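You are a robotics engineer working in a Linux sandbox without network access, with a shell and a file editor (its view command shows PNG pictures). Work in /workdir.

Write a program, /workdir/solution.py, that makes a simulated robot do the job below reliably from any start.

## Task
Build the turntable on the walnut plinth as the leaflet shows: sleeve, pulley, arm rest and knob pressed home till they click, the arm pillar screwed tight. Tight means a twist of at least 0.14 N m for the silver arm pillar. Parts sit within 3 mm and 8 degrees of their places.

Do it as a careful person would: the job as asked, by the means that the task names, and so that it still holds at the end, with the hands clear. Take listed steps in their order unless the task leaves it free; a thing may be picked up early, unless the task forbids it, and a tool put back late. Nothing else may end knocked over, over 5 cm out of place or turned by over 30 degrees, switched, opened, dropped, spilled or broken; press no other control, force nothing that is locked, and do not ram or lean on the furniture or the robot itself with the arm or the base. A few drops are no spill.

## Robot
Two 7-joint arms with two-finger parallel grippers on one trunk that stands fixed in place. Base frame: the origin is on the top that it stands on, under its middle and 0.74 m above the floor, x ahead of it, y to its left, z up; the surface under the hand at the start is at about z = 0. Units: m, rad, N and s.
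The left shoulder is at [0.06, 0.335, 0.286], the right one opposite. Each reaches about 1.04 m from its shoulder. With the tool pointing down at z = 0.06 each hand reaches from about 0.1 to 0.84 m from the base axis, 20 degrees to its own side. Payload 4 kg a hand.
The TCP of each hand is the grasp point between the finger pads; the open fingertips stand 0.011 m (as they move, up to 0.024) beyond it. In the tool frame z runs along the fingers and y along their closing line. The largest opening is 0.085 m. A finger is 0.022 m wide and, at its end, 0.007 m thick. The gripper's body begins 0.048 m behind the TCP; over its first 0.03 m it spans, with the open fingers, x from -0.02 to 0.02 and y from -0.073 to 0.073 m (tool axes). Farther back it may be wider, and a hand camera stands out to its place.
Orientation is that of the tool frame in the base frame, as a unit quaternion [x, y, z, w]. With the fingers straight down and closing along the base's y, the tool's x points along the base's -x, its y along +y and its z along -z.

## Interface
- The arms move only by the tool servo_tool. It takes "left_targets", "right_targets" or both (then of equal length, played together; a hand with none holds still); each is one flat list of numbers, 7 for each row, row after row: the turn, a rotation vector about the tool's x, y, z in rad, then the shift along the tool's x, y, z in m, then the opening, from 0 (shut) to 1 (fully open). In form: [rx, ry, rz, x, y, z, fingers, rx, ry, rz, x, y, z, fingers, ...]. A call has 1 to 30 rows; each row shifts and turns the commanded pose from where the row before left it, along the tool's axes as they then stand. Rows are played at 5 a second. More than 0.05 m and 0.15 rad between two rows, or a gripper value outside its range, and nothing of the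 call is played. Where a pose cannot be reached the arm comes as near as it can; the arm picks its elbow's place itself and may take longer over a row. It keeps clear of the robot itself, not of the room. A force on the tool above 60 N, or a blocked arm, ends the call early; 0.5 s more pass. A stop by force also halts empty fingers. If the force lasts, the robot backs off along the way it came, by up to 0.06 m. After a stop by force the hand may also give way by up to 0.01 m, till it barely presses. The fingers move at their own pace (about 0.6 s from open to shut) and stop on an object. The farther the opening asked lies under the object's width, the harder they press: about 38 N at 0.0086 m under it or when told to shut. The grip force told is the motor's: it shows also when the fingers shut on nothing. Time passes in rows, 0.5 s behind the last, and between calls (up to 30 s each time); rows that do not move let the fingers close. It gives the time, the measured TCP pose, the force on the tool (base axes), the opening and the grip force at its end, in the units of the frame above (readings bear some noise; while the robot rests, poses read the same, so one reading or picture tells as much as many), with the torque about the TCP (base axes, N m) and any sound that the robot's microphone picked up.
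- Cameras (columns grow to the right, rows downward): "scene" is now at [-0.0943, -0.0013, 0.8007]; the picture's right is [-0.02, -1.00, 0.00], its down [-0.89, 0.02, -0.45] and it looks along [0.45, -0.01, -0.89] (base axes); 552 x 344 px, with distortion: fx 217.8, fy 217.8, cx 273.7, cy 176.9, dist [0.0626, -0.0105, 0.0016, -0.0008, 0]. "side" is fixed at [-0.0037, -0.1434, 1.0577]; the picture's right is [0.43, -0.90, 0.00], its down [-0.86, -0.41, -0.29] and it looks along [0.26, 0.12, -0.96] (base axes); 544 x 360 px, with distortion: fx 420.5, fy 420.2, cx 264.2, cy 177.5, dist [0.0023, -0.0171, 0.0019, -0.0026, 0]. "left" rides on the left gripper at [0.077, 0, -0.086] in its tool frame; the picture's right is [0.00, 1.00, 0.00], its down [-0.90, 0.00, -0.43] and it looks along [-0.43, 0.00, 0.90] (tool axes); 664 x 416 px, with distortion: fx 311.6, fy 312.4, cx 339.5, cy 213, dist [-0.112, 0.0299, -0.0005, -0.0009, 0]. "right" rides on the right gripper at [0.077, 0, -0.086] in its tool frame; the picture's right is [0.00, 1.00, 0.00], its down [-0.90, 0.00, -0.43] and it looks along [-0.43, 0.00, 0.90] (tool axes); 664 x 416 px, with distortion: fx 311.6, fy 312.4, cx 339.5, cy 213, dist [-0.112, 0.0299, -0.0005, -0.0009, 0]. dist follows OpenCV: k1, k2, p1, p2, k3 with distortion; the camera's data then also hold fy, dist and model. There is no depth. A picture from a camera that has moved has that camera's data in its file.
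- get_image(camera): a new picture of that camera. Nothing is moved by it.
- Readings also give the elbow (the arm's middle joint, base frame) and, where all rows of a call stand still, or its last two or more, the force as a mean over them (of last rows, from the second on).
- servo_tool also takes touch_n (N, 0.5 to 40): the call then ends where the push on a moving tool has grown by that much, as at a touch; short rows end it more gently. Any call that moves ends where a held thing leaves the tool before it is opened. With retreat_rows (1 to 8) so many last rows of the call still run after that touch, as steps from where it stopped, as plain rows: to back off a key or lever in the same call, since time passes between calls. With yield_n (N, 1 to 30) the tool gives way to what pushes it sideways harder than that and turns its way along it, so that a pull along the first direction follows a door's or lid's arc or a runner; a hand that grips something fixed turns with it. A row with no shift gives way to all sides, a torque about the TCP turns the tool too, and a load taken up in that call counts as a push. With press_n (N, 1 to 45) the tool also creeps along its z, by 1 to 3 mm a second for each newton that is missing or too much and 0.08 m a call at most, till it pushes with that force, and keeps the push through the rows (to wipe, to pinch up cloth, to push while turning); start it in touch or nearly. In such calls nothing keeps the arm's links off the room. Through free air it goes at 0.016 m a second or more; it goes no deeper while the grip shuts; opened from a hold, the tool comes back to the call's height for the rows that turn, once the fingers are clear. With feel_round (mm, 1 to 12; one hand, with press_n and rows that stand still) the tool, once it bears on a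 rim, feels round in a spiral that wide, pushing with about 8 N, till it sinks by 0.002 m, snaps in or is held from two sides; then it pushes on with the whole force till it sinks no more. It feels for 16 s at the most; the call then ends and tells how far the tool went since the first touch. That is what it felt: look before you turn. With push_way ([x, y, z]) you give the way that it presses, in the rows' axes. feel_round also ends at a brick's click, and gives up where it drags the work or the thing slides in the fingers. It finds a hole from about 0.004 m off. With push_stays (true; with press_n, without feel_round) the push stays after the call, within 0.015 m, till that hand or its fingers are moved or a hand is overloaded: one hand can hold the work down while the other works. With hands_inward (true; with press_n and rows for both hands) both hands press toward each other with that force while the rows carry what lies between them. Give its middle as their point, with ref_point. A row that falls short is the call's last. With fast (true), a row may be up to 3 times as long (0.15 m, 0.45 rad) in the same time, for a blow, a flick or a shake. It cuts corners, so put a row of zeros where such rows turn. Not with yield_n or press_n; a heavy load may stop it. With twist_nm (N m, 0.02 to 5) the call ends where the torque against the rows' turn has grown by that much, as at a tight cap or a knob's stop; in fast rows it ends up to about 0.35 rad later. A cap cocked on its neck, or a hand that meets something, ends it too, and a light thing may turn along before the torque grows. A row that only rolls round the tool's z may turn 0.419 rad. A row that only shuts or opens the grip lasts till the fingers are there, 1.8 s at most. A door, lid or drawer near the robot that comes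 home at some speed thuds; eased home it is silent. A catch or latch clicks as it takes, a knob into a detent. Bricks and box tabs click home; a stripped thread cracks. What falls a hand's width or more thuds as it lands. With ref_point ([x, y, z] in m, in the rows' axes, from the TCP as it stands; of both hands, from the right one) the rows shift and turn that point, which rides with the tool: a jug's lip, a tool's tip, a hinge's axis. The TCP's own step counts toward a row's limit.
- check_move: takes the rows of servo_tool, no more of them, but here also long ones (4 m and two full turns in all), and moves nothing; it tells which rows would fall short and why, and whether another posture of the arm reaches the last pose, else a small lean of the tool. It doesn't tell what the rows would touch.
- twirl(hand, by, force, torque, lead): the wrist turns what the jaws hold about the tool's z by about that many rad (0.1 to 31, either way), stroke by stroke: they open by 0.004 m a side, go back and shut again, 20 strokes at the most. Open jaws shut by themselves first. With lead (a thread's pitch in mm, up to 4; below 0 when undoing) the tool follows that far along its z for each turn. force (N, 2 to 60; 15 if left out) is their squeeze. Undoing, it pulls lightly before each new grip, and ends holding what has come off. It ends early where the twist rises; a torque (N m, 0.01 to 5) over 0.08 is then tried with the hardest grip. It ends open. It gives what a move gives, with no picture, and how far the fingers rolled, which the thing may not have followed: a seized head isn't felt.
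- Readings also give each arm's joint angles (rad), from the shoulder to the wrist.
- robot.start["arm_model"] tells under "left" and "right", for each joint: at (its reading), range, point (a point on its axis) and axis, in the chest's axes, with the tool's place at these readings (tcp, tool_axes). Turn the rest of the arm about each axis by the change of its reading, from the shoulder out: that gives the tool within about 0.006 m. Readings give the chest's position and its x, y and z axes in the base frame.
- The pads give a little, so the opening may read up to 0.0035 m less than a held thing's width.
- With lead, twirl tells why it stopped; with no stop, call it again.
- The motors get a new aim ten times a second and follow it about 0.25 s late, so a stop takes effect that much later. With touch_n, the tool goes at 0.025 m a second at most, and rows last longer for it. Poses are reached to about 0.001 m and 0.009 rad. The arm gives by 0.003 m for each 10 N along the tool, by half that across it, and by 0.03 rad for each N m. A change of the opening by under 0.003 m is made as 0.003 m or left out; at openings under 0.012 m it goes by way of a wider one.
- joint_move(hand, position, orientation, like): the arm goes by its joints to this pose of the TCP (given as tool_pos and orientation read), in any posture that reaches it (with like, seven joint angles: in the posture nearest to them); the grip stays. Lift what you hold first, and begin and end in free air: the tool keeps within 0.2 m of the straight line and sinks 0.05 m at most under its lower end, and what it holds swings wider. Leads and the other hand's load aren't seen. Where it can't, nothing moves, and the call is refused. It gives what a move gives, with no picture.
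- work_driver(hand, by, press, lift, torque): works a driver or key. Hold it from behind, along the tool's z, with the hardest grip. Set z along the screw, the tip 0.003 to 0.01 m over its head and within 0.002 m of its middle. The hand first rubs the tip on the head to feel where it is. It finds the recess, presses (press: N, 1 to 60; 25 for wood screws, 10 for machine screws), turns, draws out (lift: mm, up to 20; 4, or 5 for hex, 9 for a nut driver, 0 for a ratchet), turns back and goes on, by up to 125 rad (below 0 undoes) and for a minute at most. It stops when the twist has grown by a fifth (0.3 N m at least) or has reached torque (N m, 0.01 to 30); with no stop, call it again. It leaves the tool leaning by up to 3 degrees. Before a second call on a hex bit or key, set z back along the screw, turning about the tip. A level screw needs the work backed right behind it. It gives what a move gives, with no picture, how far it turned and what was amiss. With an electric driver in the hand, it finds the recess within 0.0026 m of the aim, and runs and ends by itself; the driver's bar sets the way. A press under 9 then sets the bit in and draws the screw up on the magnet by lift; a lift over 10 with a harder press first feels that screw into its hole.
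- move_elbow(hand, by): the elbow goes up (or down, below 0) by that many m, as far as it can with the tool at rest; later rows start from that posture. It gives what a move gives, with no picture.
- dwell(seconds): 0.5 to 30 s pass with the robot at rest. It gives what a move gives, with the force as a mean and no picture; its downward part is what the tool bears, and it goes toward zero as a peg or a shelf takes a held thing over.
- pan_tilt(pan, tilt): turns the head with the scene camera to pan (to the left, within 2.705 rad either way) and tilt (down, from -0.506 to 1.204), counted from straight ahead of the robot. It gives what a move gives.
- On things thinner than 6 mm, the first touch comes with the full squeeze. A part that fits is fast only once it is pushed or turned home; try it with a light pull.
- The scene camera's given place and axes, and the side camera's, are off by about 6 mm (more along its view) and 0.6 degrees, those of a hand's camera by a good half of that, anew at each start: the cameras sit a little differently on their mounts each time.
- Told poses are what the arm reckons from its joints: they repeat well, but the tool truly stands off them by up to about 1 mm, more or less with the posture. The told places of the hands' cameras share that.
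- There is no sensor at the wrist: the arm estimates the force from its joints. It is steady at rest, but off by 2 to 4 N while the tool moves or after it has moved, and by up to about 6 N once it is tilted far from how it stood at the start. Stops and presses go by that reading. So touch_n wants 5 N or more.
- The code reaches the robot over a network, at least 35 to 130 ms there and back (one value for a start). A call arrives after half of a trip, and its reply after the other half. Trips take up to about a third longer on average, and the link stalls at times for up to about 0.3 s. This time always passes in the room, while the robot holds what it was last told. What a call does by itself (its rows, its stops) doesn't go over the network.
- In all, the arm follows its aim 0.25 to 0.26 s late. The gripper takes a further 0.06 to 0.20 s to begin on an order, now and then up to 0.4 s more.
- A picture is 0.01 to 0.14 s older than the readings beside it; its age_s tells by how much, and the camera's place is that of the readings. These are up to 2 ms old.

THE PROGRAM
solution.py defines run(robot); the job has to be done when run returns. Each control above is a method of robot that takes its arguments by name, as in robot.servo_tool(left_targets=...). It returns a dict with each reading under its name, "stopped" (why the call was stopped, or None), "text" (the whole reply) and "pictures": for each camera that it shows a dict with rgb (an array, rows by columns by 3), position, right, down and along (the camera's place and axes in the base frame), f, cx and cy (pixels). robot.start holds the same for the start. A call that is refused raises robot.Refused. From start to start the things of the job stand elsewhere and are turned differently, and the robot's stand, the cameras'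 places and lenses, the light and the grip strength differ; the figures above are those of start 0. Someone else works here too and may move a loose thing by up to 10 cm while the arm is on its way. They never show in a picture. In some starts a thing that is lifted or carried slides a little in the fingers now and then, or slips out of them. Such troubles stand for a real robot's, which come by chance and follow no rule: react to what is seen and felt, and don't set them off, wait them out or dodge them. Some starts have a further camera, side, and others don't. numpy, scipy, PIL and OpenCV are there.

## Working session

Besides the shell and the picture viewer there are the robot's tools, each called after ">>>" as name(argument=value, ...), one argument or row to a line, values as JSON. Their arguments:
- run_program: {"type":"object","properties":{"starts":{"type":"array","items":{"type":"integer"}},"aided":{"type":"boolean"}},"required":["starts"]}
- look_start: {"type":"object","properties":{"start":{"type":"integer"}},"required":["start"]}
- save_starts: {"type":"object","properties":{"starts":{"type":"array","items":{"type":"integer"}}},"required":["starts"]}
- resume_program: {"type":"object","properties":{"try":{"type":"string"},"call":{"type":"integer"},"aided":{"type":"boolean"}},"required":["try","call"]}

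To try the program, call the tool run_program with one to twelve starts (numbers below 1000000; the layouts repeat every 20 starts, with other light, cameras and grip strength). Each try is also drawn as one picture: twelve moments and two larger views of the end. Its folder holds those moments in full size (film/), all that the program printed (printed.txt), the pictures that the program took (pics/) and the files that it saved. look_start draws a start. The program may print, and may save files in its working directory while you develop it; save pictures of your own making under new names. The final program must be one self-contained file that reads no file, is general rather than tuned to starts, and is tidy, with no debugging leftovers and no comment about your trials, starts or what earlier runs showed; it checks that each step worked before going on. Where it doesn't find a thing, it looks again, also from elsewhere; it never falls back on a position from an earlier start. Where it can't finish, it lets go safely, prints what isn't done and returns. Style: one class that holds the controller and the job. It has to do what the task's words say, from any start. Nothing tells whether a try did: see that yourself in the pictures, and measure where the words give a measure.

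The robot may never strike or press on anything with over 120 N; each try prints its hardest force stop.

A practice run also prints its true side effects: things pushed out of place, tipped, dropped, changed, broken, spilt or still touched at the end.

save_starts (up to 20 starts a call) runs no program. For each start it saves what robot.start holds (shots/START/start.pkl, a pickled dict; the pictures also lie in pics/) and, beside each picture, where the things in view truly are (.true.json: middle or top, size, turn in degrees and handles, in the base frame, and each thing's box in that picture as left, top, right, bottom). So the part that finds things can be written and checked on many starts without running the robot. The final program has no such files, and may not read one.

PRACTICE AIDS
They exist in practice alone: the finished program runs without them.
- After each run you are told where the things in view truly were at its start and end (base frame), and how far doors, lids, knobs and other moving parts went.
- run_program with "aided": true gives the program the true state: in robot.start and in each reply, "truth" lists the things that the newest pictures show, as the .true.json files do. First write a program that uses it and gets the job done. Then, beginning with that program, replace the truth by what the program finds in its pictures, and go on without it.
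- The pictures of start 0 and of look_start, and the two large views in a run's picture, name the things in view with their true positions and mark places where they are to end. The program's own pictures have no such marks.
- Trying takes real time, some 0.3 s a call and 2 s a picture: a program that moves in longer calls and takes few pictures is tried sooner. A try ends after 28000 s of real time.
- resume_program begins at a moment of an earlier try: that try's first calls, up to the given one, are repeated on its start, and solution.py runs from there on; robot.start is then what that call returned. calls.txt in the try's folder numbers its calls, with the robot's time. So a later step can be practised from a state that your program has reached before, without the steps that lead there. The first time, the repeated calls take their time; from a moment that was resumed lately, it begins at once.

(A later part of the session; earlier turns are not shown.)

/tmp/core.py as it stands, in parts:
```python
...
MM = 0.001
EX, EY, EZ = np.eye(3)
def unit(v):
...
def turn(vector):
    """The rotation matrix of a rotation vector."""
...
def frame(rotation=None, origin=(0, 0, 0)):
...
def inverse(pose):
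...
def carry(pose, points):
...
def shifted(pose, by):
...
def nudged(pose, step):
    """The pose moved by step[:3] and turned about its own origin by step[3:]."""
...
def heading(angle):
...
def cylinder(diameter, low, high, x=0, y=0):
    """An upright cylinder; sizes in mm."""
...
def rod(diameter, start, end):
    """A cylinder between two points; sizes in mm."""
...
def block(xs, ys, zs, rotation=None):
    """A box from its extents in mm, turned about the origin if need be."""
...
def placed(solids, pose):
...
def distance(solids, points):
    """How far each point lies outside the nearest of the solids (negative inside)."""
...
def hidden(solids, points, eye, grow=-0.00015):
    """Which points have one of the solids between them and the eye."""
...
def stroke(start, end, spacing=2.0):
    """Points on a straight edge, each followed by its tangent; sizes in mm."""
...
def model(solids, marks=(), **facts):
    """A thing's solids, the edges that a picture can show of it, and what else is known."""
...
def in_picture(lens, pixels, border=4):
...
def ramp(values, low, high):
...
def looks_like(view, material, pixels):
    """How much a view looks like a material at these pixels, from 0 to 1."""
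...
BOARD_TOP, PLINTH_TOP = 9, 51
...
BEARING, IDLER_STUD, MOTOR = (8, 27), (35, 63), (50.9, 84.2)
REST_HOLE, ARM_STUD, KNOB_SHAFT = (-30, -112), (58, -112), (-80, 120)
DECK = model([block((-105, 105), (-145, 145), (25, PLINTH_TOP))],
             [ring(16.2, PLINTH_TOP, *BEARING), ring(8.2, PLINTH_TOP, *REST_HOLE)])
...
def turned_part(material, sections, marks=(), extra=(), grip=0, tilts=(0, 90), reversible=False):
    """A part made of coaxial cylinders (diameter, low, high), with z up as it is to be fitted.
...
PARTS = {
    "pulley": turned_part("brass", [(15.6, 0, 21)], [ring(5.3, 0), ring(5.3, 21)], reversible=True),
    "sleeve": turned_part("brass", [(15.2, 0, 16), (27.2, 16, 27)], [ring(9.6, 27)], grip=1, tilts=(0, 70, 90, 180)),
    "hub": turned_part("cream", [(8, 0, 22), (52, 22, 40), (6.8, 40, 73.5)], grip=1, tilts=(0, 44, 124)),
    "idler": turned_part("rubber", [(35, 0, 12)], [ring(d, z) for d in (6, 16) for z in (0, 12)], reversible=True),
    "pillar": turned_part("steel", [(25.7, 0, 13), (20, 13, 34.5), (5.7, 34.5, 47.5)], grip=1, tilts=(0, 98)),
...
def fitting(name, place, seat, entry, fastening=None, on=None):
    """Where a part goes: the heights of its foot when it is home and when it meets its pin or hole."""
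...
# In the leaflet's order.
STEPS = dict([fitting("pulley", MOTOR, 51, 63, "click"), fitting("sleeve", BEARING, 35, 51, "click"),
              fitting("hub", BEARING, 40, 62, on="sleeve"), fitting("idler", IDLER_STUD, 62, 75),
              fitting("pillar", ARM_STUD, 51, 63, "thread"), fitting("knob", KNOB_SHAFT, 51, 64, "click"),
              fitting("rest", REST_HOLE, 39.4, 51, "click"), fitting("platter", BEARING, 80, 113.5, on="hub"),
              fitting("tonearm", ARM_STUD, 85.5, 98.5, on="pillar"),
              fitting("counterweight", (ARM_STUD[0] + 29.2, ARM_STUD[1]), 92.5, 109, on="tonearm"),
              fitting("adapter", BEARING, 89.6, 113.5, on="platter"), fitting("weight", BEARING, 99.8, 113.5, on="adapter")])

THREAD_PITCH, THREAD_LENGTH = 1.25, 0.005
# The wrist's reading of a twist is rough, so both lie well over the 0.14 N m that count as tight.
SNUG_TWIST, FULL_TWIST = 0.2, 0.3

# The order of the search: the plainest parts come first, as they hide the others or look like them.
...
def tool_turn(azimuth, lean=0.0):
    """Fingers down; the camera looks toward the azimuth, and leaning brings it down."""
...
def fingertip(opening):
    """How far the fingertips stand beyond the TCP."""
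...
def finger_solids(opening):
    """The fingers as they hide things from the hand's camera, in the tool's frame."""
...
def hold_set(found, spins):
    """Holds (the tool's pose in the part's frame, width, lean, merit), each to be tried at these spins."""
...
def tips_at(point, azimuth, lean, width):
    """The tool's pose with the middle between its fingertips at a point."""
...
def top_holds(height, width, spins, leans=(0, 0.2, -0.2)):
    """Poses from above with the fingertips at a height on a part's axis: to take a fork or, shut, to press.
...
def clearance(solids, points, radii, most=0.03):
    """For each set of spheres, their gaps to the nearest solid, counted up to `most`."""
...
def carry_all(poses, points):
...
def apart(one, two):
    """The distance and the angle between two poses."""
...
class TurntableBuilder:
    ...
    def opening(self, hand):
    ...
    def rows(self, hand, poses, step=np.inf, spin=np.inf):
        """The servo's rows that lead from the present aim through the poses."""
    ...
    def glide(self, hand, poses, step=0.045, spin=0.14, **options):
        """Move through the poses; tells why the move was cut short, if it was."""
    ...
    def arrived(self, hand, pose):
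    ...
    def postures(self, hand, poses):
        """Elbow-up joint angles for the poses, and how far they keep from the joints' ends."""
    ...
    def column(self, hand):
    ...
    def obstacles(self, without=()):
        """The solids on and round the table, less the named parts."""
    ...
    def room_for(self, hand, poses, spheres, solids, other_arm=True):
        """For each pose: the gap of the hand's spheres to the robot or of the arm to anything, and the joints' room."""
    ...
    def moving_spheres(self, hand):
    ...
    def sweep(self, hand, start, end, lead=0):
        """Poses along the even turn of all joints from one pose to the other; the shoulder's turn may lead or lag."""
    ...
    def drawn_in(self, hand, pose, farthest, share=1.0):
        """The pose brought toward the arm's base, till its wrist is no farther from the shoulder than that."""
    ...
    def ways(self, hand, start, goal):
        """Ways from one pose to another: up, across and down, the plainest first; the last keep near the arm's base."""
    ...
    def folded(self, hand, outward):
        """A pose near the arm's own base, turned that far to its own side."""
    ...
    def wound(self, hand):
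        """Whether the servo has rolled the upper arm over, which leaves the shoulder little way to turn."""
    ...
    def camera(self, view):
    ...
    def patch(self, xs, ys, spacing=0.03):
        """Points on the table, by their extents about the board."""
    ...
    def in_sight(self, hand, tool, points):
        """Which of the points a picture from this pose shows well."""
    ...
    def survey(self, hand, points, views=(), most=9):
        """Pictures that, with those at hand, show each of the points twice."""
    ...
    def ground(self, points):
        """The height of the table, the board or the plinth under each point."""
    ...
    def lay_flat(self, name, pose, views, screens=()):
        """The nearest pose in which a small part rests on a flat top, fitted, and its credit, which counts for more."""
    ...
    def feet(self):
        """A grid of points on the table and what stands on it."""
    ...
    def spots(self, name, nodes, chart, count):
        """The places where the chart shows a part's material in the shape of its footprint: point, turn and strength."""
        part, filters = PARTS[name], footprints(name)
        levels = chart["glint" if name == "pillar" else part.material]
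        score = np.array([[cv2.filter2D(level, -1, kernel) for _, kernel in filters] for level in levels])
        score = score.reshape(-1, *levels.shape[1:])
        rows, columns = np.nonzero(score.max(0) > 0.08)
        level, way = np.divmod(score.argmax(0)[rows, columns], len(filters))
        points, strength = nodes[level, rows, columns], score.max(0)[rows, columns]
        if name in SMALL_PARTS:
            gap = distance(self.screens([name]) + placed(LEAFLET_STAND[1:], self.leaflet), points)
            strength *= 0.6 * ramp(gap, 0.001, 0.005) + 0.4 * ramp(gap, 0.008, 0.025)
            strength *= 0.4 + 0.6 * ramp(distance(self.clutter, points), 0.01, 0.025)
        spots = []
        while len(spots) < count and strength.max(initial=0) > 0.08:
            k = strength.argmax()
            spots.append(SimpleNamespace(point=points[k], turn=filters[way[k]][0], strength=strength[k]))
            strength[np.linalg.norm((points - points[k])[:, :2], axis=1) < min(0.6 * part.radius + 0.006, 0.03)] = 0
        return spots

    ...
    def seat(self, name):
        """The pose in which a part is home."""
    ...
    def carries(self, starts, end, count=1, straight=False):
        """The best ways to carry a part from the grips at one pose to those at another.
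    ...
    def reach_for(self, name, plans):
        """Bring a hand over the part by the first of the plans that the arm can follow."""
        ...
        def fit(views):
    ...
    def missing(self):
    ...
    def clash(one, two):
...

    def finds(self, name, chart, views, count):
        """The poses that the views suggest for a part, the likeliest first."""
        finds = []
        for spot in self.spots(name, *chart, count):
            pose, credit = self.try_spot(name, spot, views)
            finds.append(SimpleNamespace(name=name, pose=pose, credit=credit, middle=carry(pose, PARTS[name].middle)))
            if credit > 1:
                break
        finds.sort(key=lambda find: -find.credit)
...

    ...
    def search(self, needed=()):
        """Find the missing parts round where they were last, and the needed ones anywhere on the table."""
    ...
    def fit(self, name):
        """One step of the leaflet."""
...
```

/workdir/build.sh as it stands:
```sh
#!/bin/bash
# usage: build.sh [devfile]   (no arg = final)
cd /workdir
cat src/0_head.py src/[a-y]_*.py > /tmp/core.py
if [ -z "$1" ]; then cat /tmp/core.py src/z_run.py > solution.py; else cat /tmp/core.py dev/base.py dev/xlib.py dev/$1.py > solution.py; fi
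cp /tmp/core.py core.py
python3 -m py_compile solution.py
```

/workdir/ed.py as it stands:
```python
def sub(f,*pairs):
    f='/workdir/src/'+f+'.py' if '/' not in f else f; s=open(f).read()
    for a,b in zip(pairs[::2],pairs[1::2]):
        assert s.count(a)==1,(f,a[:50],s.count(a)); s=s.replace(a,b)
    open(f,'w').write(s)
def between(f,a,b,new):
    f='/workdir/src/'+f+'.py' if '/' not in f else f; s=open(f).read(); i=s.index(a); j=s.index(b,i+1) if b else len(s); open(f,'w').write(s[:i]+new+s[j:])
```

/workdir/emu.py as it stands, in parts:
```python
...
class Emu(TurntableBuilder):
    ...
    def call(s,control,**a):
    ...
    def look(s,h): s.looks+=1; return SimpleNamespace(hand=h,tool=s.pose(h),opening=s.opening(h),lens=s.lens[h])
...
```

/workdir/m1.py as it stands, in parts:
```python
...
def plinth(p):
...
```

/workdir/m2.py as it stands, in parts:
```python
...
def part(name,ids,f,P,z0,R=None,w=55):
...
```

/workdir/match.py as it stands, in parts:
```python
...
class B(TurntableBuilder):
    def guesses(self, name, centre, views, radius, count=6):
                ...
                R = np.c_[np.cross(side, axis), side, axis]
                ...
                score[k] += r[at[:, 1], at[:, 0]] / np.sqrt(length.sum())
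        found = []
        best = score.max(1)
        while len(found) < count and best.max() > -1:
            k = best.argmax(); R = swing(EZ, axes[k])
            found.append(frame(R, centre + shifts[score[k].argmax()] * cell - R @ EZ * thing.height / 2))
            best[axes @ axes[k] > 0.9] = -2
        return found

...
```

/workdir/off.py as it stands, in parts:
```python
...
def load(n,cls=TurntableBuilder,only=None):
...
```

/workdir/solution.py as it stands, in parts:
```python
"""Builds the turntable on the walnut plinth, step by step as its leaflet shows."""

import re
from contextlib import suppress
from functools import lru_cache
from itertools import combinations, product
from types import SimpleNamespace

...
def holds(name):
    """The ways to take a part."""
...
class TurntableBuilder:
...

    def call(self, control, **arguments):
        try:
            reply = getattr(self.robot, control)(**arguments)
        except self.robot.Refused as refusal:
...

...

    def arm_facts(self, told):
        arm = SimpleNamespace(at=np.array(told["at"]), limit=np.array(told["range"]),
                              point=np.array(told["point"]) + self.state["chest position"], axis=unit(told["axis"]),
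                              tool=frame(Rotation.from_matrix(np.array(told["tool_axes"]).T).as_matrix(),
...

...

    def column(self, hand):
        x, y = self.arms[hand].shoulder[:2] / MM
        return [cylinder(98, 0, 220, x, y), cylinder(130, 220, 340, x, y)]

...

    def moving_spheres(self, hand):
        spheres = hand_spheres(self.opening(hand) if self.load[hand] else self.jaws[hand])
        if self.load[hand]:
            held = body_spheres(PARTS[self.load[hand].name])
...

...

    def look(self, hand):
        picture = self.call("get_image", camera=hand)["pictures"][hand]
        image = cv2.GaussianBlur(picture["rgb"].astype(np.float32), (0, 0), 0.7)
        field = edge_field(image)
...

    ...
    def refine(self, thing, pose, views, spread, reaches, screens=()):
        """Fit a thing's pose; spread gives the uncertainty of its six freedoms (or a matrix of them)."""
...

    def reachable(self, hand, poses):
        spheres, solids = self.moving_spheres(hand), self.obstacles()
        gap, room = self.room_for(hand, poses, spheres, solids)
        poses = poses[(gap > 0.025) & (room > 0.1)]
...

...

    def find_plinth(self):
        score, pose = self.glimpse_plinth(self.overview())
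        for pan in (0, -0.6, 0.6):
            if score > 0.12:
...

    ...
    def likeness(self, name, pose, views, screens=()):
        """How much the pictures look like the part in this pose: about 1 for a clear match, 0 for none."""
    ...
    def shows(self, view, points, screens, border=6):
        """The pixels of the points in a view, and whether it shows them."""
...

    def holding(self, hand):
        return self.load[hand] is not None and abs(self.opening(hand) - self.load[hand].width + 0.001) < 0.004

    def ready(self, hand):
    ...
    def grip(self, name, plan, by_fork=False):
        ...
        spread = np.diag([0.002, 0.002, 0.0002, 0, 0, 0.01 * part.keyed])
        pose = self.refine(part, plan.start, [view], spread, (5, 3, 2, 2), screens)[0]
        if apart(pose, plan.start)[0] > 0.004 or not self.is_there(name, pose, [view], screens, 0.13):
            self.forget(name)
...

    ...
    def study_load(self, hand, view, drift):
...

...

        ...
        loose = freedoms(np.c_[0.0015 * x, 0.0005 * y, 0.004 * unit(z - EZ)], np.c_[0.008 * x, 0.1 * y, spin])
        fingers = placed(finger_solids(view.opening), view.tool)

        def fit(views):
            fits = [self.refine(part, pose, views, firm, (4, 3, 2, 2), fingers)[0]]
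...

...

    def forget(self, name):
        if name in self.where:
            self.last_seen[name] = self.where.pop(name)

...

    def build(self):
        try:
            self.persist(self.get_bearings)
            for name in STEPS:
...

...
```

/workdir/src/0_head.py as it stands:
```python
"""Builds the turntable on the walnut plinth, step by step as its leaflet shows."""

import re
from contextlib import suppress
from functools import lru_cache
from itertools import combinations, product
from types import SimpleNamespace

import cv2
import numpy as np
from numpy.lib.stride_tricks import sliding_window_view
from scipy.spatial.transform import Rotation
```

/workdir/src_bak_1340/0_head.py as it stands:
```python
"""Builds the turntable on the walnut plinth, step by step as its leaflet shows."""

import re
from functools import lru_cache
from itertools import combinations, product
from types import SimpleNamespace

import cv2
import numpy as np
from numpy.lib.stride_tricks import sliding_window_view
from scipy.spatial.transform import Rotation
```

```bash
cd /workdir && python3 - <<'E'
from ed import *
sub('g_hands','''        pose = self.refine(part, plan.start, [view], spread, (5, 3, 2, 2), screens)[0]
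''','''        pose = max((self.refine(part, plan.start, [view], spread, reaches, screens)[0]
                    for reaches in ((5, 3, 2, 2), (8, 5, 3, 2, 2))), key=lambda fit: self.likeness(name, fit, [view], screens))
''')
E
./build.sh; python3 - <<'E'
import ast,re,collections
s=open('/workdir/solution.py').read(); t=ast.parse(s)
names=collections.Counter(n.id for n in ast.walk(t) if isinstance(n,ast.Name) and isinstance(n.ctx,ast.Load))
attrs=collections.Counter(n.attr for n in ast.walk(t) if isinstance(n,ast.Attribute) and isinstance(n.ctx,ast.Load))
for n in t.body:
    if isinstance(n,ast.FunctionDef) and not names[n.name]: print('unused fn',n.name)
    if isinstance(n,ast.Assign):
        for x in ast.walk(n.targets[0]):
            if isinstance(x,ast.Name) and not names[x.id]: print('unused const',x.id)
    if isinstance(n,(ast.Import,ast.ImportFrom)):
        for a in n.names:
            if not names[(a.asname or a.name)]: print('unused import',a.name)
    if isinstance(n,ast.ClassDef):
        for m in n.body:
            if isinstance(m,ast.FunctionDef) and not attrs[m.name]: print('unused method',m.name)
for n in ast.walk(t):
    if isinstance(n,ast.Attribute) and isinstance(n.ctx,ast.Store) and not attrs[n.attr]: print('unread attr',n.attr)
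    if isinstance(n,ast.Call) and getattr(n.func,'id','')=='SimpleNamespace':
        for k in n.keywords:
            if k.arg and not attrs[k.arg]: print('unread field',k.arg,n.lineno)
    if isinstance(n,ast.FunctionDef):
        st={x.id for x in ast.walk(n) if isinstance(x,ast.Name) and isinstance(x.ctx,ast.Store)}|{a.arg for a in n.args.args}
        ld={x.id for x in ast.walk(n) if isinstance(x,ast.Name) and isinstance(x.ctx,ast.Load)}
        u=st-ld-{'_','self'}
        if u: print('unused local',n.name,u)
L=s.splitlines(); print(len(L),collections.Counter(len(l)//10*10 for l in L if len(l)>110))
E
awk 'length>120 {c++} END {print c}' solution.py
```

```text
unused method __init__
unused fn run
unread field strength 1502
2296 Counter({110: 109, 120: 57, 130: 6, 140: 2})
55
```

```bash
cd /workdir && python3 -c "import black" 2>&1 | tail -1; for f in src/*.py; do awk -v f=${f#src/} 'length>120 {print substr(f,1,1) FNR ":" $0}' $f; done
```

```text
ModuleNotFoundError: No module named 'black'
b59:    dark = [cylinder(23.6, 0, 19), block((-152, -120), (-8.7, 8.7), (11, 15.3)), block((-149.5, -130), (-7, 7), (1.3, 11)),
b61:    return model(dark + [rod(7, (-11, 0, 12), (-120, 0, 12)), cylinder(5.6, 7, 23.5, 29.2)], material="dark", coloured=dark,
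b74:                        extra=[placed([block((-4, 4), (-1.3, 1.3), (0, 10.6))], frame(turn(-0.16 * s * EX), (0, 0.0062 * s, 0.051)))[0]
b86:    return name, SimpleNamespace(seat=np.array([*place, seat]) * MM, depth=(entry - seat) * MM, fastening=fastening, on=on)
b96:              fitting("adapter", BEARING, 89.6, 113.5, on="platter"), fitting("weight", BEARING, 99.8, 113.5, on="adapter")])
b237:            yield tool, width, lean, -0.008 / min(contact, 0.014) - 0.005 / min(inset.max(), 0.008) - (section != part.grip)
b261:    return hold_set([(tips_at(height * EZ, azimuth, lean, width) @ frame(None, 0.0105 * np.sign(lean) * (width == 0) * -EX),
b284:            gaps[rows, columns] = np.minimum(gaps[rows, columns], distance([solid], points[rows, columns]) - radii[columns])
c194:        gap = np.minimum(clearance(robot + self.column(hand), carry_all(poses, spheres[:, :3]), spheres[:, 3], 0.04).min(1),
c232:        level = [(h, h, 0, 0) for h in (0, 0.09, 0.125, 0.16, 0.2, 0.26, 0.33) if h > 0.1 or apart(start, goal)[0] < 0.1]
c237:                                      if height > pose[2, 3] else pose for pose, height in zip((start, goal), heights)), lead)
c261:        return frame(tool_turn(azimuth + np.pi), self.arms[hand].shoulder * (1, 1, 0) + 0.27 * heading(azimuth) + 0.22 * EZ)
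c277:            reply = self.robot.check_move(**{hand + "_targets": self.rows(hand, [poses[k] for k in kept]).ravel().tolist()})
c280:        slight = re.search(r"fall short: row [12](, [23])? \(row \d: joint \d at its end .*short by 0\.00", reply["text"])
c324:            if self.arrived(hand, goal) and not (turns_left and len(onward) and self.wound(hand) and not self.load[hand]):
c333:        poses, spheres = np.array([self.folded(hand, outward) for outward in np.linspace(0.2, 1.7, 11)]), self.moving_spheres(hand)
d217:        rim = np.vstack([stroke((-2, -210, 4), (-2, 210, 4), 14)] + [stroke((-2, y, 5), (-2, y, 200), 14) for y in (-210, 210)])
d235:        self.clutter = [SimpleNamespace(round=s.round, pose=shifted(s.pose, -by * EZ), half=np.maximum(s.half - (by, by, 0), MM))
e9:        return np.select([(u < deck[0]) & (v < deck[1]), (x < board[0]) & (y < board[1])], [PLINTH_TOP, BOARD_TOP]).T * MM
e22:        layers = np.dstack([1.8 * (field - cv2.GaussianBlur(field, (0, 0), 3)), looks_like(view, material, pixels) - 0.45])
e23:        layers = cv2.GaussianBlur((layers * in_picture(view.lens, pixels)[..., None]).astype(np.float32), (0, 0), 0.6 * fine)
e41:                u, v = np.clip(np.round(points[:, :2] * far / (far + points[:, 2:]) / cell).astype(int) + half, 0, 2 * half).T
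e92:        return float((matches.mean() - 0.15) / 0.4 * (0.3 + 0.7 * ramp(shares.mean(), 0.1, 0.7)) * ramp(shown, 0.1, 0.35))
e103:        """A small part's likeness, less what speaks against a pose that floats, or is sunk in the ground or another part."""
e118:        return np.block([[shift * np.eye(3), np.cross(pose[:3, :3] @ part.middle, turns.T).T], [np.zeros((3, 3)), turns]])
e152:        least = self.credit(name, pose, views, screens) + 0.01 if abs(resting - tilt) < 0.08 and abs(gap) < 0.0022 else -1
e182:        pose, credit = max(fits + [self.lay_flat(name, pose, views, screens) for pose, _ in fits], key=lambda fit: fit[1])
e241:        seen[seen] = ~hidden(placed(finger_solids(view.opening), view.tool) + screens, points[seen], camera[:3, 3], 0.001)
e250:            cost = np.linalg.norm(rays, axis=1) + 0.1 * sum(np.exp(12 * (unit(rays) @ unit(rays[k]) - 1)) for k in chosen)
e266:        names, screens = sorted({part.material for part in PARTS.values()} | {"glint"}), self.screens(self.where) + self.clutter
e280:        """The places where the chart shows a part's material in the shape of its footprint: point, turn and strength."""
f40:                gap, room = self.room_for(hand, tools[able], spheres[spheres[:, 3] > 0.006], self.obstacles([name]), False)
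f50:        return [self.grips(name, p) for p in [pose, pose @ frame(turn(np.pi * EX), 2 * part.middle)][:1 + part.reversible]]
f62:            wrists = [self.postures(hand, g.tools[able].reshape(-1, 4, 4))[0][:, 6].reshape(len(able), -1) for g in (start, end)]
f70:                    plans.append(SimpleNamespace(hand=hand, merit=merit[h, i, j], width=ways.widths[able[h]], start=start.pose,
f84:        gaps = np.min([distance(standing, feet + z * EZ) - 0.5 * z for z in (0.008, 0.03, 0.07)], 0) - PARTS[name].radius
f85:        gaps = np.minimum(gaps, np.where(feet[:, 2] < 0.03, distance(placed(DECK.solids, self.plinth), feet + 0.03 * EZ), 1) - 0.04)
g35:                    for reaches in ((5, 3, 2, 2), (8, 5, 3, 2, 2))), key=lambda fit: self.likeness(name, fit, [view], screens))
g104:        screens = placed(finger_solids(self.opening(hand)) + [cylinder(84, -300, -70)], self.pose(hand)) + self.screens()
g114:        pivot, spin = carry(view.tool, (0, 0, fingertip(load.width) - 0.006)), 0.01 * z + 0.05 * part.keyed * pose[:3, 2]
g125:            fits += [self.refine(part, nudged(pose, loose @ (0, 0, slide, 0, tip, 0)), views, loose, (5, 3, 2, 2), fingers)[0]
g182:                self.glide(hand, [self.aim[hand]] * 3, press_n=8, feel_round=3, push_way=(-self.aim[hand][2, :3]).tolist())
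g188:        """How much of the held part's outline still shows as it did over its place; one that misses its pin tips over."""
g198:        ways = top_holds(top, 0, np.pi / 2 + np.array([0, 0.2, -0.2]), [0]) if name == "rest" else top_holds(top, 0, np.arange(12) * np.pi / 12)
g246:            plan = self.reach_for("rest", self.carries([self.grips("rest", start, ways)], self.grips("rest", seat, ways), 3))
h29:            cost = (0.5 * np.array([hidden(screens, around, eye).sum() for eye in eyes]) + 8 * np.linalg.norm(eyes - point, axis=1)
h32:                alike = sum(np.exp(8 * (unit(eyes - point) @ unit(self.camera(v)[:3, 3] - point) - 1)) for v in [*views, *taken])
h61:        """Look at a part from near by, to know just how it lies; tells the credit, and forgets the part if that is low."""
h124:                         key=lambda c: sum(find.credit for find in c) - sum(self.clash(*pair) for pair in combinations(c, 2)))
h139:            if len(near) and np.sum(sum(self.in_sight(v.hand, v.tool, near) for v in views) + np.zeros(len(near)) < 2) > 0.1 * len(near):
h147:            if self.last_seen.get(name) is not None and name in self.missing() and (name in needed or name not in self.given_up):
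h179:            screens = [solid for name in self.fitted for solid in placed(PARTS[name].solids, self.plinth @ inverse(old) @ self.where[name])]
h182:            pose, found = self.refine(DECK, self.plinth, views, np.array([0.004, 0.004, 0, 0, 0, 0.02]), (10, 8, 5, 3, 2, 2), screens)
i12:            views += self.survey(hand, self.patch((-0.36, 0.36), (-0.54, 0.12) if hand == "right" else (-0.21, 0.42)), views)
i28:        return np.hypot(x, y) < 0.003 and -0.004 < z < (step.depth - 0.003 if step.fastening else 0.003) and upright > 0.98
```

```bash
cd /workdir && rm -rf src_pre_wrap && cp -r src src_pre_wrap && cp core.py core_pre_wrap.py && cat > wrap1.py <<'E'
from ed import *
def setl(f, edits):
    p='/workdir/src/'+f+'.py'; L=open(p).read().split('\n')
    for k in sorted(edits, key=lambda k:-(k if isinstance(k,int) else k[0])):
        a,b=(k,k) if isinstance(k,int) else k
        L[a-1:b]=edits[k].split('\n')
    open(p,'w').write('\n'.join(L))
setl('b_models',{
(59,63):'''    dark = [cylinder(23.6, 0, 19), block((-152, -120), (-8.7, 8.7), (11, 15.3)),
            block((-149.5, -130), (-7, 7), (1.3, 11)), block((11, 40), (-6.6, 6.6), (3, 7))]
    bright = [rod(7, (-11, 0, 12), (-120, 0, 12)), cylinder(5.6, 7, 23.5, 29.2)]
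    return model(dark + bright, material="dark", coloured=dark, grip=(23.6, 0, 19), middle=np.array([-0.056, 0, 0.012]),
                 radius=0.097, reversible=False, keyed=True, tilts=np.zeros(1), spins=np.zeros(1))


def fork_prongs():
    prong = block((-4, 4), (-1.3, 1.3), (0, 10.6))
    return [placed([prong], frame(turn(-0.16 * side * EX), (0, 0.0062 * side, 0.051)))[0] for side in (-1, 1)]''',
(73,75):'''    "rest": turned_part("dark", [(7.6, 0, 11.6), (15.5, 11.6, 51)], extra=fork_prongs(), grip=1, tilts=(90,)),''',
86:'''    return name, SimpleNamespace(seat=np.array([*place, seat]) * MM, depth=(entry - seat) * MM,
                                 fastening=fastening, on=on)''',
(90,96):'''STEPS = dict([fitting("pulley", MOTOR, 51, 63, "click"),
              fitting("sleeve", BEARING, 35, 51, "click"),
              fitting("hub", BEARING, 40, 62, on="sleeve"),
              fitting("idler", IDLER_STUD, 62, 75),
              fitting("pillar", ARM_STUD, 51, 63, "thread"),
              fitting("knob", KNOB_SHAFT, 51, 64, "click"),
              fitting("rest", REST_HOLE, 39.4, 51, "click"),
              fitting("platter", BEARING, 80, 113.5, on="hub"),
              fitting("tonearm", ARM_STUD, 85.5, 98.5, on="pillar"),
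              fitting("counterweight", (ARM_STUD[0] + 29.2, ARM_STUD[1]), 92.5, 109, on="tonearm"),
              fitting("adapter", BEARING, 89.6, 113.5, on="platter"),
              fitting("weight", BEARING, 99.8, 113.5, on="adapter")])''',
237:'''            merit = -0.008 / min(contact, 0.014) - 0.005 / min(inset.max(), 0.008) - (section != part.grip)
            yield tool, width, lean, merit''',
(261,262):'''    found = []
    for azimuth, lean in product((0, np.pi), leans):
        edge = frame(None, 0.0105 * np.sign(lean) * (width == 0) * -EX)
        found.append((tips_at(height * EZ, azimuth, lean, width) @ edge, width, lean, -5 * abs(lean)))
    return hold_set(found, spins)''',
284:'''            gap = distance([solid], points[rows, columns]) - radii[columns]
            gaps[rows, columns] = np.minimum(gaps[rows, columns], gap)''',
})
setl('c_move',{
(194,196):'''        hand_gaps = clearance(robot + self.column(hand), carry_all(poses, spheres[:, :3]), spheres[:, 3], 0.04)
        return np.minimum(hand_gaps.min(1), clearance(robot + solids, links, radii, 0.04).min(1)), room''',
232:'''        short = apart(start, goal)[0] < 0.1
        level = [(h, h, 0, 0) for h in (0, 0.09, 0.125, 0.16, 0.2, 0.26, 0.33) if h > 0.1 or short]''',
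(236,237):'''            ends = [self.drawn_in(hand, shifted(pose, EZ * (height - pose[2, 3])), 0.72)
                    if height > pose[2, 3] else pose for pose, height in zip((start, goal), heights)]
            path = self.sweep(hand, *ends, lead)''',
261:'''        base = self.arms[hand].shoulder * (1, 1, 0)
        return frame(tool_turn(azimuth + np.pi), base + 0.27 * heading(azimuth) + 0.22 * EZ)''',
(276,281):'''        rows = self.rows(hand, [poses[k] for k in kept])
        try:
            text = self.robot.check_move(**{hand + "_targets": rows.ravel().tolist()})["text"]
        except self.robot.Refused:
            return None
        slight = re.search(r"fall short: row [12](, [23])? \\(row \\d: joint \\d at its end .*short by 0\\.00", text)
        return text if "would fall short" in text and not (slight and len(kept) > 5) else None''',
324:'''            unwind_first = turns_left and len(onward) and self.wound(hand) and not self.load[hand]
            if self.arrived(hand, goal) and not unwind_first:''',
333:'''        poses = np.array([self.folded(hand, outward) for outward in np.linspace(0.2, 1.7, 11)])
        spheres = self.moving_spheres(hand)''',
})
setl('d_see',{
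217:'''        rim = np.vstack([stroke((-2, -210, 4), (-2, 210, 4), 14)]
                        + [stroke((-2, y, 5), (-2, y, 200), 14) for y in (-210, 210)])''',
(235,236):'''        self.clutter = [SimpleNamespace(round=s.round, pose=shifted(s.pose, -by * EZ),
                                        half=np.maximum(s.half - (by, by, 0), MM)) for s in self.clutter]''',
})
setl('e_find',{
9:'''        over_plinth, over_board = (u < deck[0]) & (v < deck[1]), (x < board[0]) & (y < board[1])
        return np.select([over_plinth, over_board], [PLINTH_TOP, BOARD_TOP]).T * MM''',
(22,23):'''        edges = 1.8 * (field - cv2.GaussianBlur(field, (0, 0), 3))
        layers = np.dstack([edges, looks_like(view, material, pixels) - 0.45]) * in_picture(view.lens, pixels)[..., None]
        layers = cv2.GaussianBlur(layers.astype(np.float32), (0, 0), 0.6 * fine)''',
41:'''                cells = np.round(points[:, :2] * far / (far + points[:, 2:]) / cell).astype(int)
                u, v = np.clip(cells + half, 0, 2 * half).T''',
92:'''        colour = 0.3 + 0.7 * ramp(shares.mean(), 0.1, 0.7)
        return float((matches.mean() - 0.15) / 0.4 * colour * ramp(shown, 0.1, 0.35))''',
103:'''        """A small part's likeness, less what speaks against a pose that floats or is sunk in something."""''',
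118:'''        about_middle = np.cross(pose[:3, :3] @ part.middle, turns.T).T
        return np.block([[shift * np.eye(3), about_middle], [np.zeros((3, 3)), turns]])''',
152:'''        all_but_flat = abs(resting - tilt) < 0.08 and abs(gap) < 0.0022
        least = self.credit(name, pose, views, screens) + 0.01 if all_but_flat else -1''',
182:'''        fits += [self.lay_flat(name, pose, views, screens) for pose, _ in fits]
        pose, credit = max(fits, key=lambda fit: fit[1])''',
241:'''        screens = placed(finger_solids(view.opening), view.tool) + screens
        seen[seen] = ~hidden(screens, points[seen], camera[:3, 3], 0.001)''',
250:'''            alike = sum(np.exp(12 * (unit(rays) @ unit(rays[k]) - 1)) for k in chosen)
            cost = np.linalg.norm(rays, axis=1) + 0.1 * alike''',
266:'''        names = sorted({part.material for part in PARTS.values()} | {"glint"})
        screens = self.screens(self.where) + self.clutter''',
280:'''        """The places where the chart shows a part's material in the shape of its footprint, the strongest first."""''',
})
sub('e_find',', turn=filters[way[k]][0], strength=strength[k]))',', turn=filters[way[k]][0]))')
setl('f_plan',{
40:'''                gap, room = self.room_for(hand, tools[able], spheres[spheres[:, 3] > 0.006], solids, False)''',
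25:'''        floor, solids = self.ground(carry(pose, PARTS[name].edges[:, :3])).min(), self.obstacles([name])''',
50:'''        poses = [pose, pose @ frame(turn(np.pi * EX), 2 * part.middle)]
        return [self.grips(name, pose) for pose in poses[:1 + part.reversible]]''',
62:'''            wrists = [self.postures(hand, grips.tools[able].reshape(-1, 4, 4))[0][:, 6].reshape(len(able), -1)
                      for grips in (start, end)]''',
(70,71):'''                    plans.append(SimpleNamespace(hand=hand, merit=merit[h, i, j], width=ways.widths[able[h]], pick=pick,
                                                 drop=drop, start=start.pose, end=drop @ inverse(pick) @ start.pose))''',
(84,85):'''        gaps = np.min([distance(standing, feet + z * EZ) - 0.5 * z for z in (0.008, 0.03, 0.07)], 0)
        to_plinth = np.where(feet[:, 2] < 0.03, distance(placed(DECK.solids, self.plinth), feet + 0.03 * EZ), 1)
        gaps = np.minimum(gaps - PARTS[name].radius, to_plinth - 0.04)''',
})
setl('g_hands',{
(34,35):'''        fits = [self.refine(part, plan.start, [view], spread, reaches, screens)[0]
                for reaches in ((5, 3, 2, 2), (8, 5, 3, 2, 2))]
        pose = max(fits, key=lambda fit: self.likeness(name, fit, [view], screens))''',
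104:'''        gripper = placed(finger_solids(self.opening(hand)) + [cylinder(84, -300, -70)], self.pose(hand))
        screens = gripper + self.screens()''',
114:'''        pivot = carry(view.tool, (0, 0, fingertip(load.width) - 0.006))
        spin = 0.01 * z + 0.05 * part.keyed * pose[:3, 2]''',
(124,126):'''            slid = [nudged(pose, loose @ (0, 0, slide, 0, tip, 0)) for slide, tip in product((-1, 0, 1, 2), (0, -1.5, 1.5))]
            fits = [self.refine(part, pose, views, firm, (4, 3, 2, 2), fingers)[0]]
            fits += [self.refine(part, start, views, loose, (5, 3, 2, 2), fingers)[0] for start in slid]''',
182:'''                down = -self.aim[hand][2, :3]
                self.glide(hand, [self.aim[hand]] * 3, press_n=8, feel_round=3, push_way=down.tolist())''',
188:'''        """How much of the held part's outline shows as it did over its place; one that misses its pin tips over."""''',
(197,199):'''        if name == "rest":
            # The fingertips have to lie across both prongs of the fork, or they wedge between them.
            grips = self.grips(name, self.where[name], top_holds(top, 0, np.pi / 2 + np.array([0, 0.2, -0.2]), [0]))
        else:
            grips = self.grips(name, self.seat(name), top_holds(top, 0, np.arange(12) * np.pi / 12))''',
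246:'''            plans = self.carries([self.grips("rest", start, ways)], self.grips("rest", seat, ways), 3)
            plan = self.reach_for("rest", plans)''',
})
setl('h_track',{
(29,30):'''            covered, rays = np.array([hidden(screens, around, eye).sum() for eye in eyes]), unit(eyes - point)
            cost = 0.5 * covered + 8 * np.linalg.norm(eyes - point, axis=1) - 4 * np.minimum(np.abs(rays @ axis), 0.7)''',
32:'''                alike = sum(np.exp(8 * (rays @ unit(self.camera(v)[:3, 3] - point) - 1)) for v in [*views, *taken])''',
61:'''        """Look at a part from near by, to know just how it lies; tells the credit, and forgets a doubtful part."""''',
(123,124):'''            choice = max(product(*(finds[:3] for finds in options.values())), key=self.joint_credit)''',
139:'''            sightings = sum((self.in_sight(v.hand, v.tool, near) for v in views), np.zeros(len(near))) if len(near) else 2
            if np.mean(sightings < 2) > 0.1:''',
147:'''            wanted = name in self.missing() and (name in needed or name not in self.given_up)
            if wanted and self.last_seen.get(name) is not None:''',
179:'''            moved = self.plinth @ inverse(old)
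            screens = [solid for name in self.fitted for solid in placed(PARTS[name].solids, moved @ self.where[name])]''',
182:'''            spread = np.array([0.004, 0.004, 0, 0, 0, 0.02])
            pose, found = self.refine(DECK, self.plinth, views, spread, (10, 8, 5, 3, 2, 2), screens)''',
})
sub('h_track','''    def finds(self, name''','''    def joint_credit(self, finds):
        """The credit of finds for several parts together: no two can be in the same place."""
        return sum(find.credit for find in finds) - sum(self.clash(*pair) for pair in combinations(finds, 2))

    def finds(self, name''')
setl('i_job',{
12:'''            side = self.patch((-0.36, 0.36), (-0.54, 0.12) if hand == "right" else (-0.21, 0.42))
            views += self.survey(hand, side, views)''',
28:'''        highest = step.depth - 0.003 if step.fastening else 0.003
        return np.hypot(x, y) < 0.003 and -0.004 < z < highest and upright > 0.98''',
})
E
python3 wrap1.py && ./build.sh && diff <(cat src_pre_wrap/*.py) <(cat src/*.py) | grep '^<' | awk 'length<=122' | cut -c1-150; for f in src/*.py; do awk -v f=${f#src/} 'length>120 {print substr(f,1,1) FNR ":" $0}' $f; done
```

```text
e24:        layers = np.dstack([edges, looks_like(view, material, pixels) - 0.45]) * in_picture(view.lens, pixels)[..., None]
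g127:            slid = [nudged(pose, loose @ (0, 0, slide, 0, tip, 0)) for slide, tip in product((-1, 0, 1, 2), (0, -1.5, 1.5))]
h142:            sightings = sum((self.in_sight(v.hand, v.tool, near) for v in views), np.zeros(len(near))) if len(near) else 2Sorry: IndentationError: unexpected indent (solution.py, line 1573)
```

```bash
cd /workdir && diff <(cat src_pre_wrap/*.py) <(cat src/*.py) | grep '^<' | awk 'length<=122' | cut -c1-150; sed -n 20,32p src/f_plan.py
```

```text
<             block((11, 40), (-6.6, 6.6), (3, 7))]
<                  grip=(23.6, 0, 19), middle=np.array([-0.056, 0, 0.012]), radius=0.097, reversible=False, keyed=True,
<                  tilts=np.zeros(1), spins=np.zeros(1))
<     "rest": turned_part("dark", [(7.6, 0, 11.6), (15.5, 11.6, 51)], grip=1, tilts=(90,),
<                                for s in (-1, 1)]),
< STEPS = dict([fitting("pulley", MOTOR, 51, 63, "click"), fitting("sleeve", BEARING, 35, 51, "click"),
<               fitting("hub", BEARING, 40, 62, on="sleeve"), fitting("idler", IDLER_STUD, 62, 75),
<               fitting("pillar", ARM_STUD, 51, 63, "thread"), fitting("knob", KNOB_SHAFT, 51, 64, "click"),
<               fitting("rest", REST_HOLE, 39.4, 51, "click"), fitting("platter", BEARING, 80, 113.5, on="hub"),
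<                       width, lean, -5 * abs(lean)) for azimuth, lean in product((0, np.pi), leans)], spins)
<                          clearance(robot + solids, links, radii, 0.04).min(1))
<         return gap, room
<             path = self.sweep(hand, *(self.drawn_in(hand, shifted(pose, EZ * (height - pose[2, 3])), 0.72)
<         return reply["text"] if "would fall short" in reply["text"] and not (slight and len(kept) > 5) else None
<                         for s in self.clutter]
<             spots.append(SimpleNamespace(point=points[k], turn=filters[way[k]][0], strength=strength[k]))
<         for width in np.unique(widths):
<                                                  pick=pick, drop=drop, end=drop @ inverse(pick) @ start.pose))
<         pose = max((self.refine(part, plan.start, [view], spread, reaches, screens)[0]
<                      for slide, tip in product((-1, 0, 1, 2), (0, -1.5, 1.5))]
<         # The fingertips have to lie across both prongs of the arm rest's fork, or they wedge between them.
<         grips = self.grips(name, self.where[name] if name == "rest" else self.seat(name), ways)
<                     - 4 * np.minimum(np.abs(unit(eyes - point) @ axis), 0.7))
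<             choice = max(product(*(finds[:3] for finds in options.values())),
        ways = ways or holds(name)
        spins = np.array([pose @ frame(turn(spin * EZ)) for spin in ways.spins])
        tools = (spins[None] @ ways.tools[:, None]).reshape(-1, 4, 4)
        widths, merit = np.repeat(ways.widths, len(spins)), np.full((2, len(tools)), -np.inf)
        floor = self.ground(carry(pose, PARTS[name].edges[:, :3])).min()
        floor, solids = self.ground(carry(pose, PARTS[name].edges[:, :3])).min(), self.obstacles([name])
            spheres = hand_spheres(width)
            able = np.nonzero((widths == width) & (tools[:, 2, 2] < -0.3) & (np.abs(tools[:, 2, 1]) < 0.45))[0]
            heights = tools[able, 2, :3] @ spheres[:, :3].T + tools[able, 2, 3:] - spheres[:, 3]
            able = able[heights.min(1) > floor + 0.001]
            if not len(able):
                continue
            fit = np.full(len(tools), -np.inf)
```

```bash
cd /workdir && python3 - <<'E'
from ed import *
sub('f_plan','''        floor = self.ground(carry(pose, PARTS[name].edges[:, :3])).min()
        floor, solids = self.ground(carry(pose, PARTS[name].edges[:, :3])).min(), self.obstacles([name])
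''','''        floor, solids = self.ground(carry(pose, PARTS[name].edges[:, :3])).min(), self.obstacles([name])
        for width in np.unique(widths):
''')
sub('e_find','''        layers = np.dstack([edges, looks_like(view, material, pixels) - 0.45]) * in_picture(view.lens, pixels)[..., None]
''','''        layers = np.dstack([edges, looks_like(view, material, pixels) - 0.45])
        layers = layers * in_picture(view.lens, pixels)[..., None]
''')
sub('g_hands','''            slid = [nudged(pose, loose @ (0, 0, slide, 0, tip, 0)) for slide, tip in product((-1, 0, 1, 2), (0, -1.5, 1.5))]
''','','''        fingers = placed(finger_solids(view.opening), view.tool)

''','''        slid = [nudged(pose, loose @ (0, 0, slide, 0, tip, 0)) for slide, tip in product((-1, 0, 1, 2), (0, -1.5, 1.5))]
        fingers = placed(finger_solids(view.opening), view.tool)

''')
sub('h_track','''            sightings = sum((self.in_sight(v.hand, v.tool, near) for v in views), np.zeros(len(near))) if len(near) else 2
            if np.mean(sightings < 2) > 0.1:
''','''            if len(near) and np.mean(sum(self.in_sight(v.hand, v.tool, near) for v in views) < 2) > 0.1:
''')
E
./build.sh; awk 'length>120' solution.py; diff <(cat src_pre_wrap/[c-i]*.py) <(cat src/[c-i]*.py) -U2 | grep -A14 -B2 "check_move\|slid = \|fits += \[self.refine(part, start" | cut -c1-140 | head -70; cat bench.py | head -30
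```

```text
+        rows = self.rows(hand, [poses[k] for k in kept])
         try:
-            reply = self.robot.check_move(**{hand + "_targets": self.rows(hand, [poses[k] for k in kept]).ravel().tolist()})
+            text = self.robot.check_move(**{hand + "_targets": rows.ravel().tolist()})["text"]
         except self.robot.Refused:
             return None
-        slight = re.search(r"fall short: row [12](, [23])? \(row \d: joint \d at its end .*short by 0\.00", reply["text"])
-        return reply["text"] if "would fall short" in reply["text"] and not (slight and len(kept) > 5) else None
+        slight = re.search(r"fall short: row [12](, [23])? \(row \d: joint \d at its end .*short by 0\.00", text)
+        return text if "would fall short" in text and not (slight and len(kept) > 5) else None
 
     def wound(self, hand):
@@ -322,5 +325,6 @@
                 raise Setback(f"the {hand} hand was held up ({stopped})")
             # The arm unwinds only with an empty hand, so that has to be done before it takes anything.
-            if self.arrived(hand, goal) and not (turns_left and len(onward) and self.wound(hand) and not self.load[hand]):
+            unwind_first = turns_left and len(onward) and self.wound(hand) and not self.load[hand]
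+            if self.arrived(hand, goal) and not unwind_first:
--
         firm = freedoms(np.c_[0.001 * x, 0.0005 * y, 0.0004 * z], np.c_[0.008 * x, 0.02 * y, spin])
         loose = freedoms(np.c_[0.0015 * x, 0.0005 * y, 0.004 * unit(z - EZ)], np.c_[0.008 * x, 0.1 * y, spin])
+        slid = [nudged(pose, loose @ (0, 0, slide, 0, tip, 0)) for slide, tip in product((-1, 0, 1, 2), (0, -1.5, 1.5))]
         fingers = placed(finger_solids(view.opening), view.tool)
 
         def fit(views):
             fits = [self.refine(part, pose, views, firm, (4, 3, 2, 2), fingers)[0]]
-            fits += [self.refine(part, nudged(pose, loose @ (0, 0, slide, 0, tip, 0)), views, loose, (5, 3, 2, 2), fingers)[0]
-                     for slide, tip in product((-1, 0, 1, 2), (0, -1.5, 1.5))]
+            fits += [self.refine(part, start, views, loose, (5, 3, 2, 2), fingers)[0] for start in slid]
             matches = [self.edge_match(part, f, views, fingers).mean() * (0.88 if k else 1) for k, f in enumerate(fits)]
             return fits[0], fits[int(np.argmax(matches))], max(matches)
@@ -1248,5 +1271,6 @@
                 return
             if touched and left() > depth / 2 and force > 6 and not felt:
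-                self.glide(hand, [self.aim[hand]] * 3, press_n=8, feel_round=3, push_way=(-self.aim[hand][2, :3]).tolist())
+                down = -self.aim[hand][2, :3]
+                self.glide(hand, [self.aim[hand]] * 3, press_n=8, feel_round=3, push_way=down.tolist())
                 felt = True
         if left() > depth / 2:
@@ -1254,5 +1278,5 @@
 
     def upright_share(self, hand):
-        """How much of the held part's outline still shows as it did over its place; one that misses its pin tips over."""
# close-up benchmark: recognise at (noisy) true centre from the 2 close-ups of each part
from off import *
import sys
R=[(8,s) for s in (31,32,33,34,35,36,37,38,39,29,22,24)]+[(20,s) for s in (0,1,2,11)]
want=sys.argv[1:] or SMALL_PARTS; ims=[]; rng=np.random.default_rng(0); t0=time.time(); stat={}
for r in R:
    b,V=load(r,only=lambda i,s:s['tag'].split(' ')[-1] in want and (r[0]==8 or s['tag'].startswith('inspect'))); V=[v for v in V if v]; b.where={}
    b.clutter=placed([cylinder(190,0,60,37,-540)],b.board)
    G=[]
    for v in V:
        n=v.tag.split(' ')[-1]
        if G and G[-1][0]==n and len(G[-1][1])<2 and v.id==G[-1][1][-1].id+1: G[-1][1].append(v)
        else: G.append((n,[v]))
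    for n,W in G:
        if len(W)<2 or n not in W[-1].truth or W[0].truth.get(n)!=W[1].truth[n]: continue
        t=W[-1].truth[n]; c=np.array(t['centre']); S=b.screens()
        p,l=b.recognise(n,c+rng.normal(0,0.001,3),W,0.008,S); e=(bmid(n,p)-c)*1e3; dt=tilt(p)-t['tilt']
        if PARTS[n].reversible: dt=min(abs(dt),abs(180-tilt(p)-t['tilt']))
        stat.setdefault(n,[]).append(l)
        ex=f"bore{b.bore_shows(n,p,W,S):.2f}" if n=='knob' else ''
        if np.linalg.norm(e)>2.2 or abs(dt)>4 or l<0.45 or (n=='knob' and t['tilt']>0): print(r,W[0].id,n,round(l,2),e,round(tilt(p)),t['tilt'],b.supported(n,p),ex)
        if len(want)==1:
            v=W[0]; far=np.linalg.norm(b.camera(v)[:3,3]-c); w=1.3*PARTS[n].radius*312/far
            ims.append(cv2.resize(overlay(b,v,[(PARTS[n],p)],100/w,c,w,text=f"{r[1]}:{v.id} {l:.2f}"),(200,200)))
print({n:(len(l),round(min(l),2),round(np.median(l),2)) for n,l in stat.items()},round(time.time()-t0))
if ims: cv2.imwrite('v/a.png',grid(ims,7))
```

```bash
cd /workdir && python3 - <<'E'
from ed import *
sub('0_head','''"""Builds the turntable on the walnut plinth, step by step as its leaflet shows."""''','''"""Builds the turntable on the walnut plinth, step by step as its leaflet shows.

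The head camera finds the plinth. The hand cameras are then measured against it and look the table over, and
models of the kit's parts are fitted to their pictures. Each part is taken, turned upright (by way of a new grip
if need be), lined up over its pin or hole by sight, lowered by feel, pressed till it clicks or screwed tight,
and checked by sight. After a setback, the step is taken up again from a fresh look.
"""''')
sub('c_move','''    def call(self, control, **arguments):
''','''    def call(self, control, **arguments):
        """Use one of the robot's controls, and keep its readings and the sounds that it heard."""
''','''    def arm_facts(self, told):
''','''    def arm_facts(self, told):
        """An arm's joints and the lengths of its links, from the model that the robot gives."""
''','''    def column(self, hand):
''','''    def column(self, hand):
        """The arm's fixed foot and shoulder."""
''','''    def moving_spheres(self, hand):
''','''    def moving_spheres(self, hand):
        """Spheres in the tool's frame that stand for the hand and what it holds."""
''')
sub('d_see','''    def look(self, hand):
''','''    def look(self, hand):
        """A view by the hand's camera: its picture, with edges and materials, and where the tool stood."""
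''','''    def reachable(self, hand, poses):
''','''    def reachable(self, hand, poses):
        """Those of the poses that the arm can take with room to spare, and the effort to get there."""
''','''    def find_plinth(self):
''','''    def find_plinth(self):
        """Place the plinth roughly by the head's camera, looking to both sides if need be."""
''')
sub('g_hands','''    def holding(self, hand):
''','''    def holding(self, hand):
        """Whether the jaws stand as wide as the part that they should hold."""
''')
sub('h_track','''    def forget(self, name):
''','''    def forget(self, name):
        """Take a part's pose as no longer known."""
''')
sub('i_job','''    def build(self):
''','''    def build(self):
        """Do the whole job, or as much of it as can be done, and leave the hands clear."""
''')
E
./build.sh; awk 'length>120' solution.py; export OMP_NUM_THREADS=1 OPENBLAS_NUM_THREADS=1; (timeout 500 python3 emu.py 3 | tail -1;  timeout 500 python3 emu.py 18 | tail -1) & (timeout 550 python3 bench.py knob rest | tail -8); wait; python3 t32.py 2>&1 | tail -3
```

```text
3 T299 looks66 bad0 cpu17 
18 T339 looks69 bad0 cpu19 rest r10.0 put90 l5.0 l1.1 l1.1
(8, 39) 23 rest 0.36 [-0.82 -0.26  1.09] 99 97 True 
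(8, 24) 29 knob 1.09 [ 1.01 -0.16  0.34] 33 31 True bore0.05
(20, 1) 54 knob 1.1 [ 0.17 -0.36 -0.5 ] 90 89 True bore0.12
(20, 1) 63 knob 0.81 [ 0.25 -0.45  0.  ] 180 180 True bore0.30
(20, 1) 72 knob 0.76 [0.03 0.01 0.  ] 180 180 True bore0.32
(20, 1) 111 rest 0.35 [ 1.75 -0.13  2.8 ] 88 89 False 
(20, 1) 125 rest 0.38 [-0.77 -0.   -0.26] 90 89 True 
{'knob': (19, np.float64(0.76), np.float64(1.12)), 'rest': (36, np.float64(0.35), np.float64(0.78))} 90
rest [ 0.2  0.3 -0.3]
pulley [-0.8 -0.7  0.7]
{'name': 'brass motor pulley', 'centre': [0.4, -0.405, 0.012], 'size': [0.016, 0.015, 0.021], 'yaw': 9.0, 'tilt': 172, 'foot_top_z': [0.0, 0.023]}
```

```bash
cd /workdir && ./build.sh && cp solution.py final_v1.py; grep -c "" solution.py; grep -n "truth\|pickle\|open(" solution.py
```

```text
2361
```

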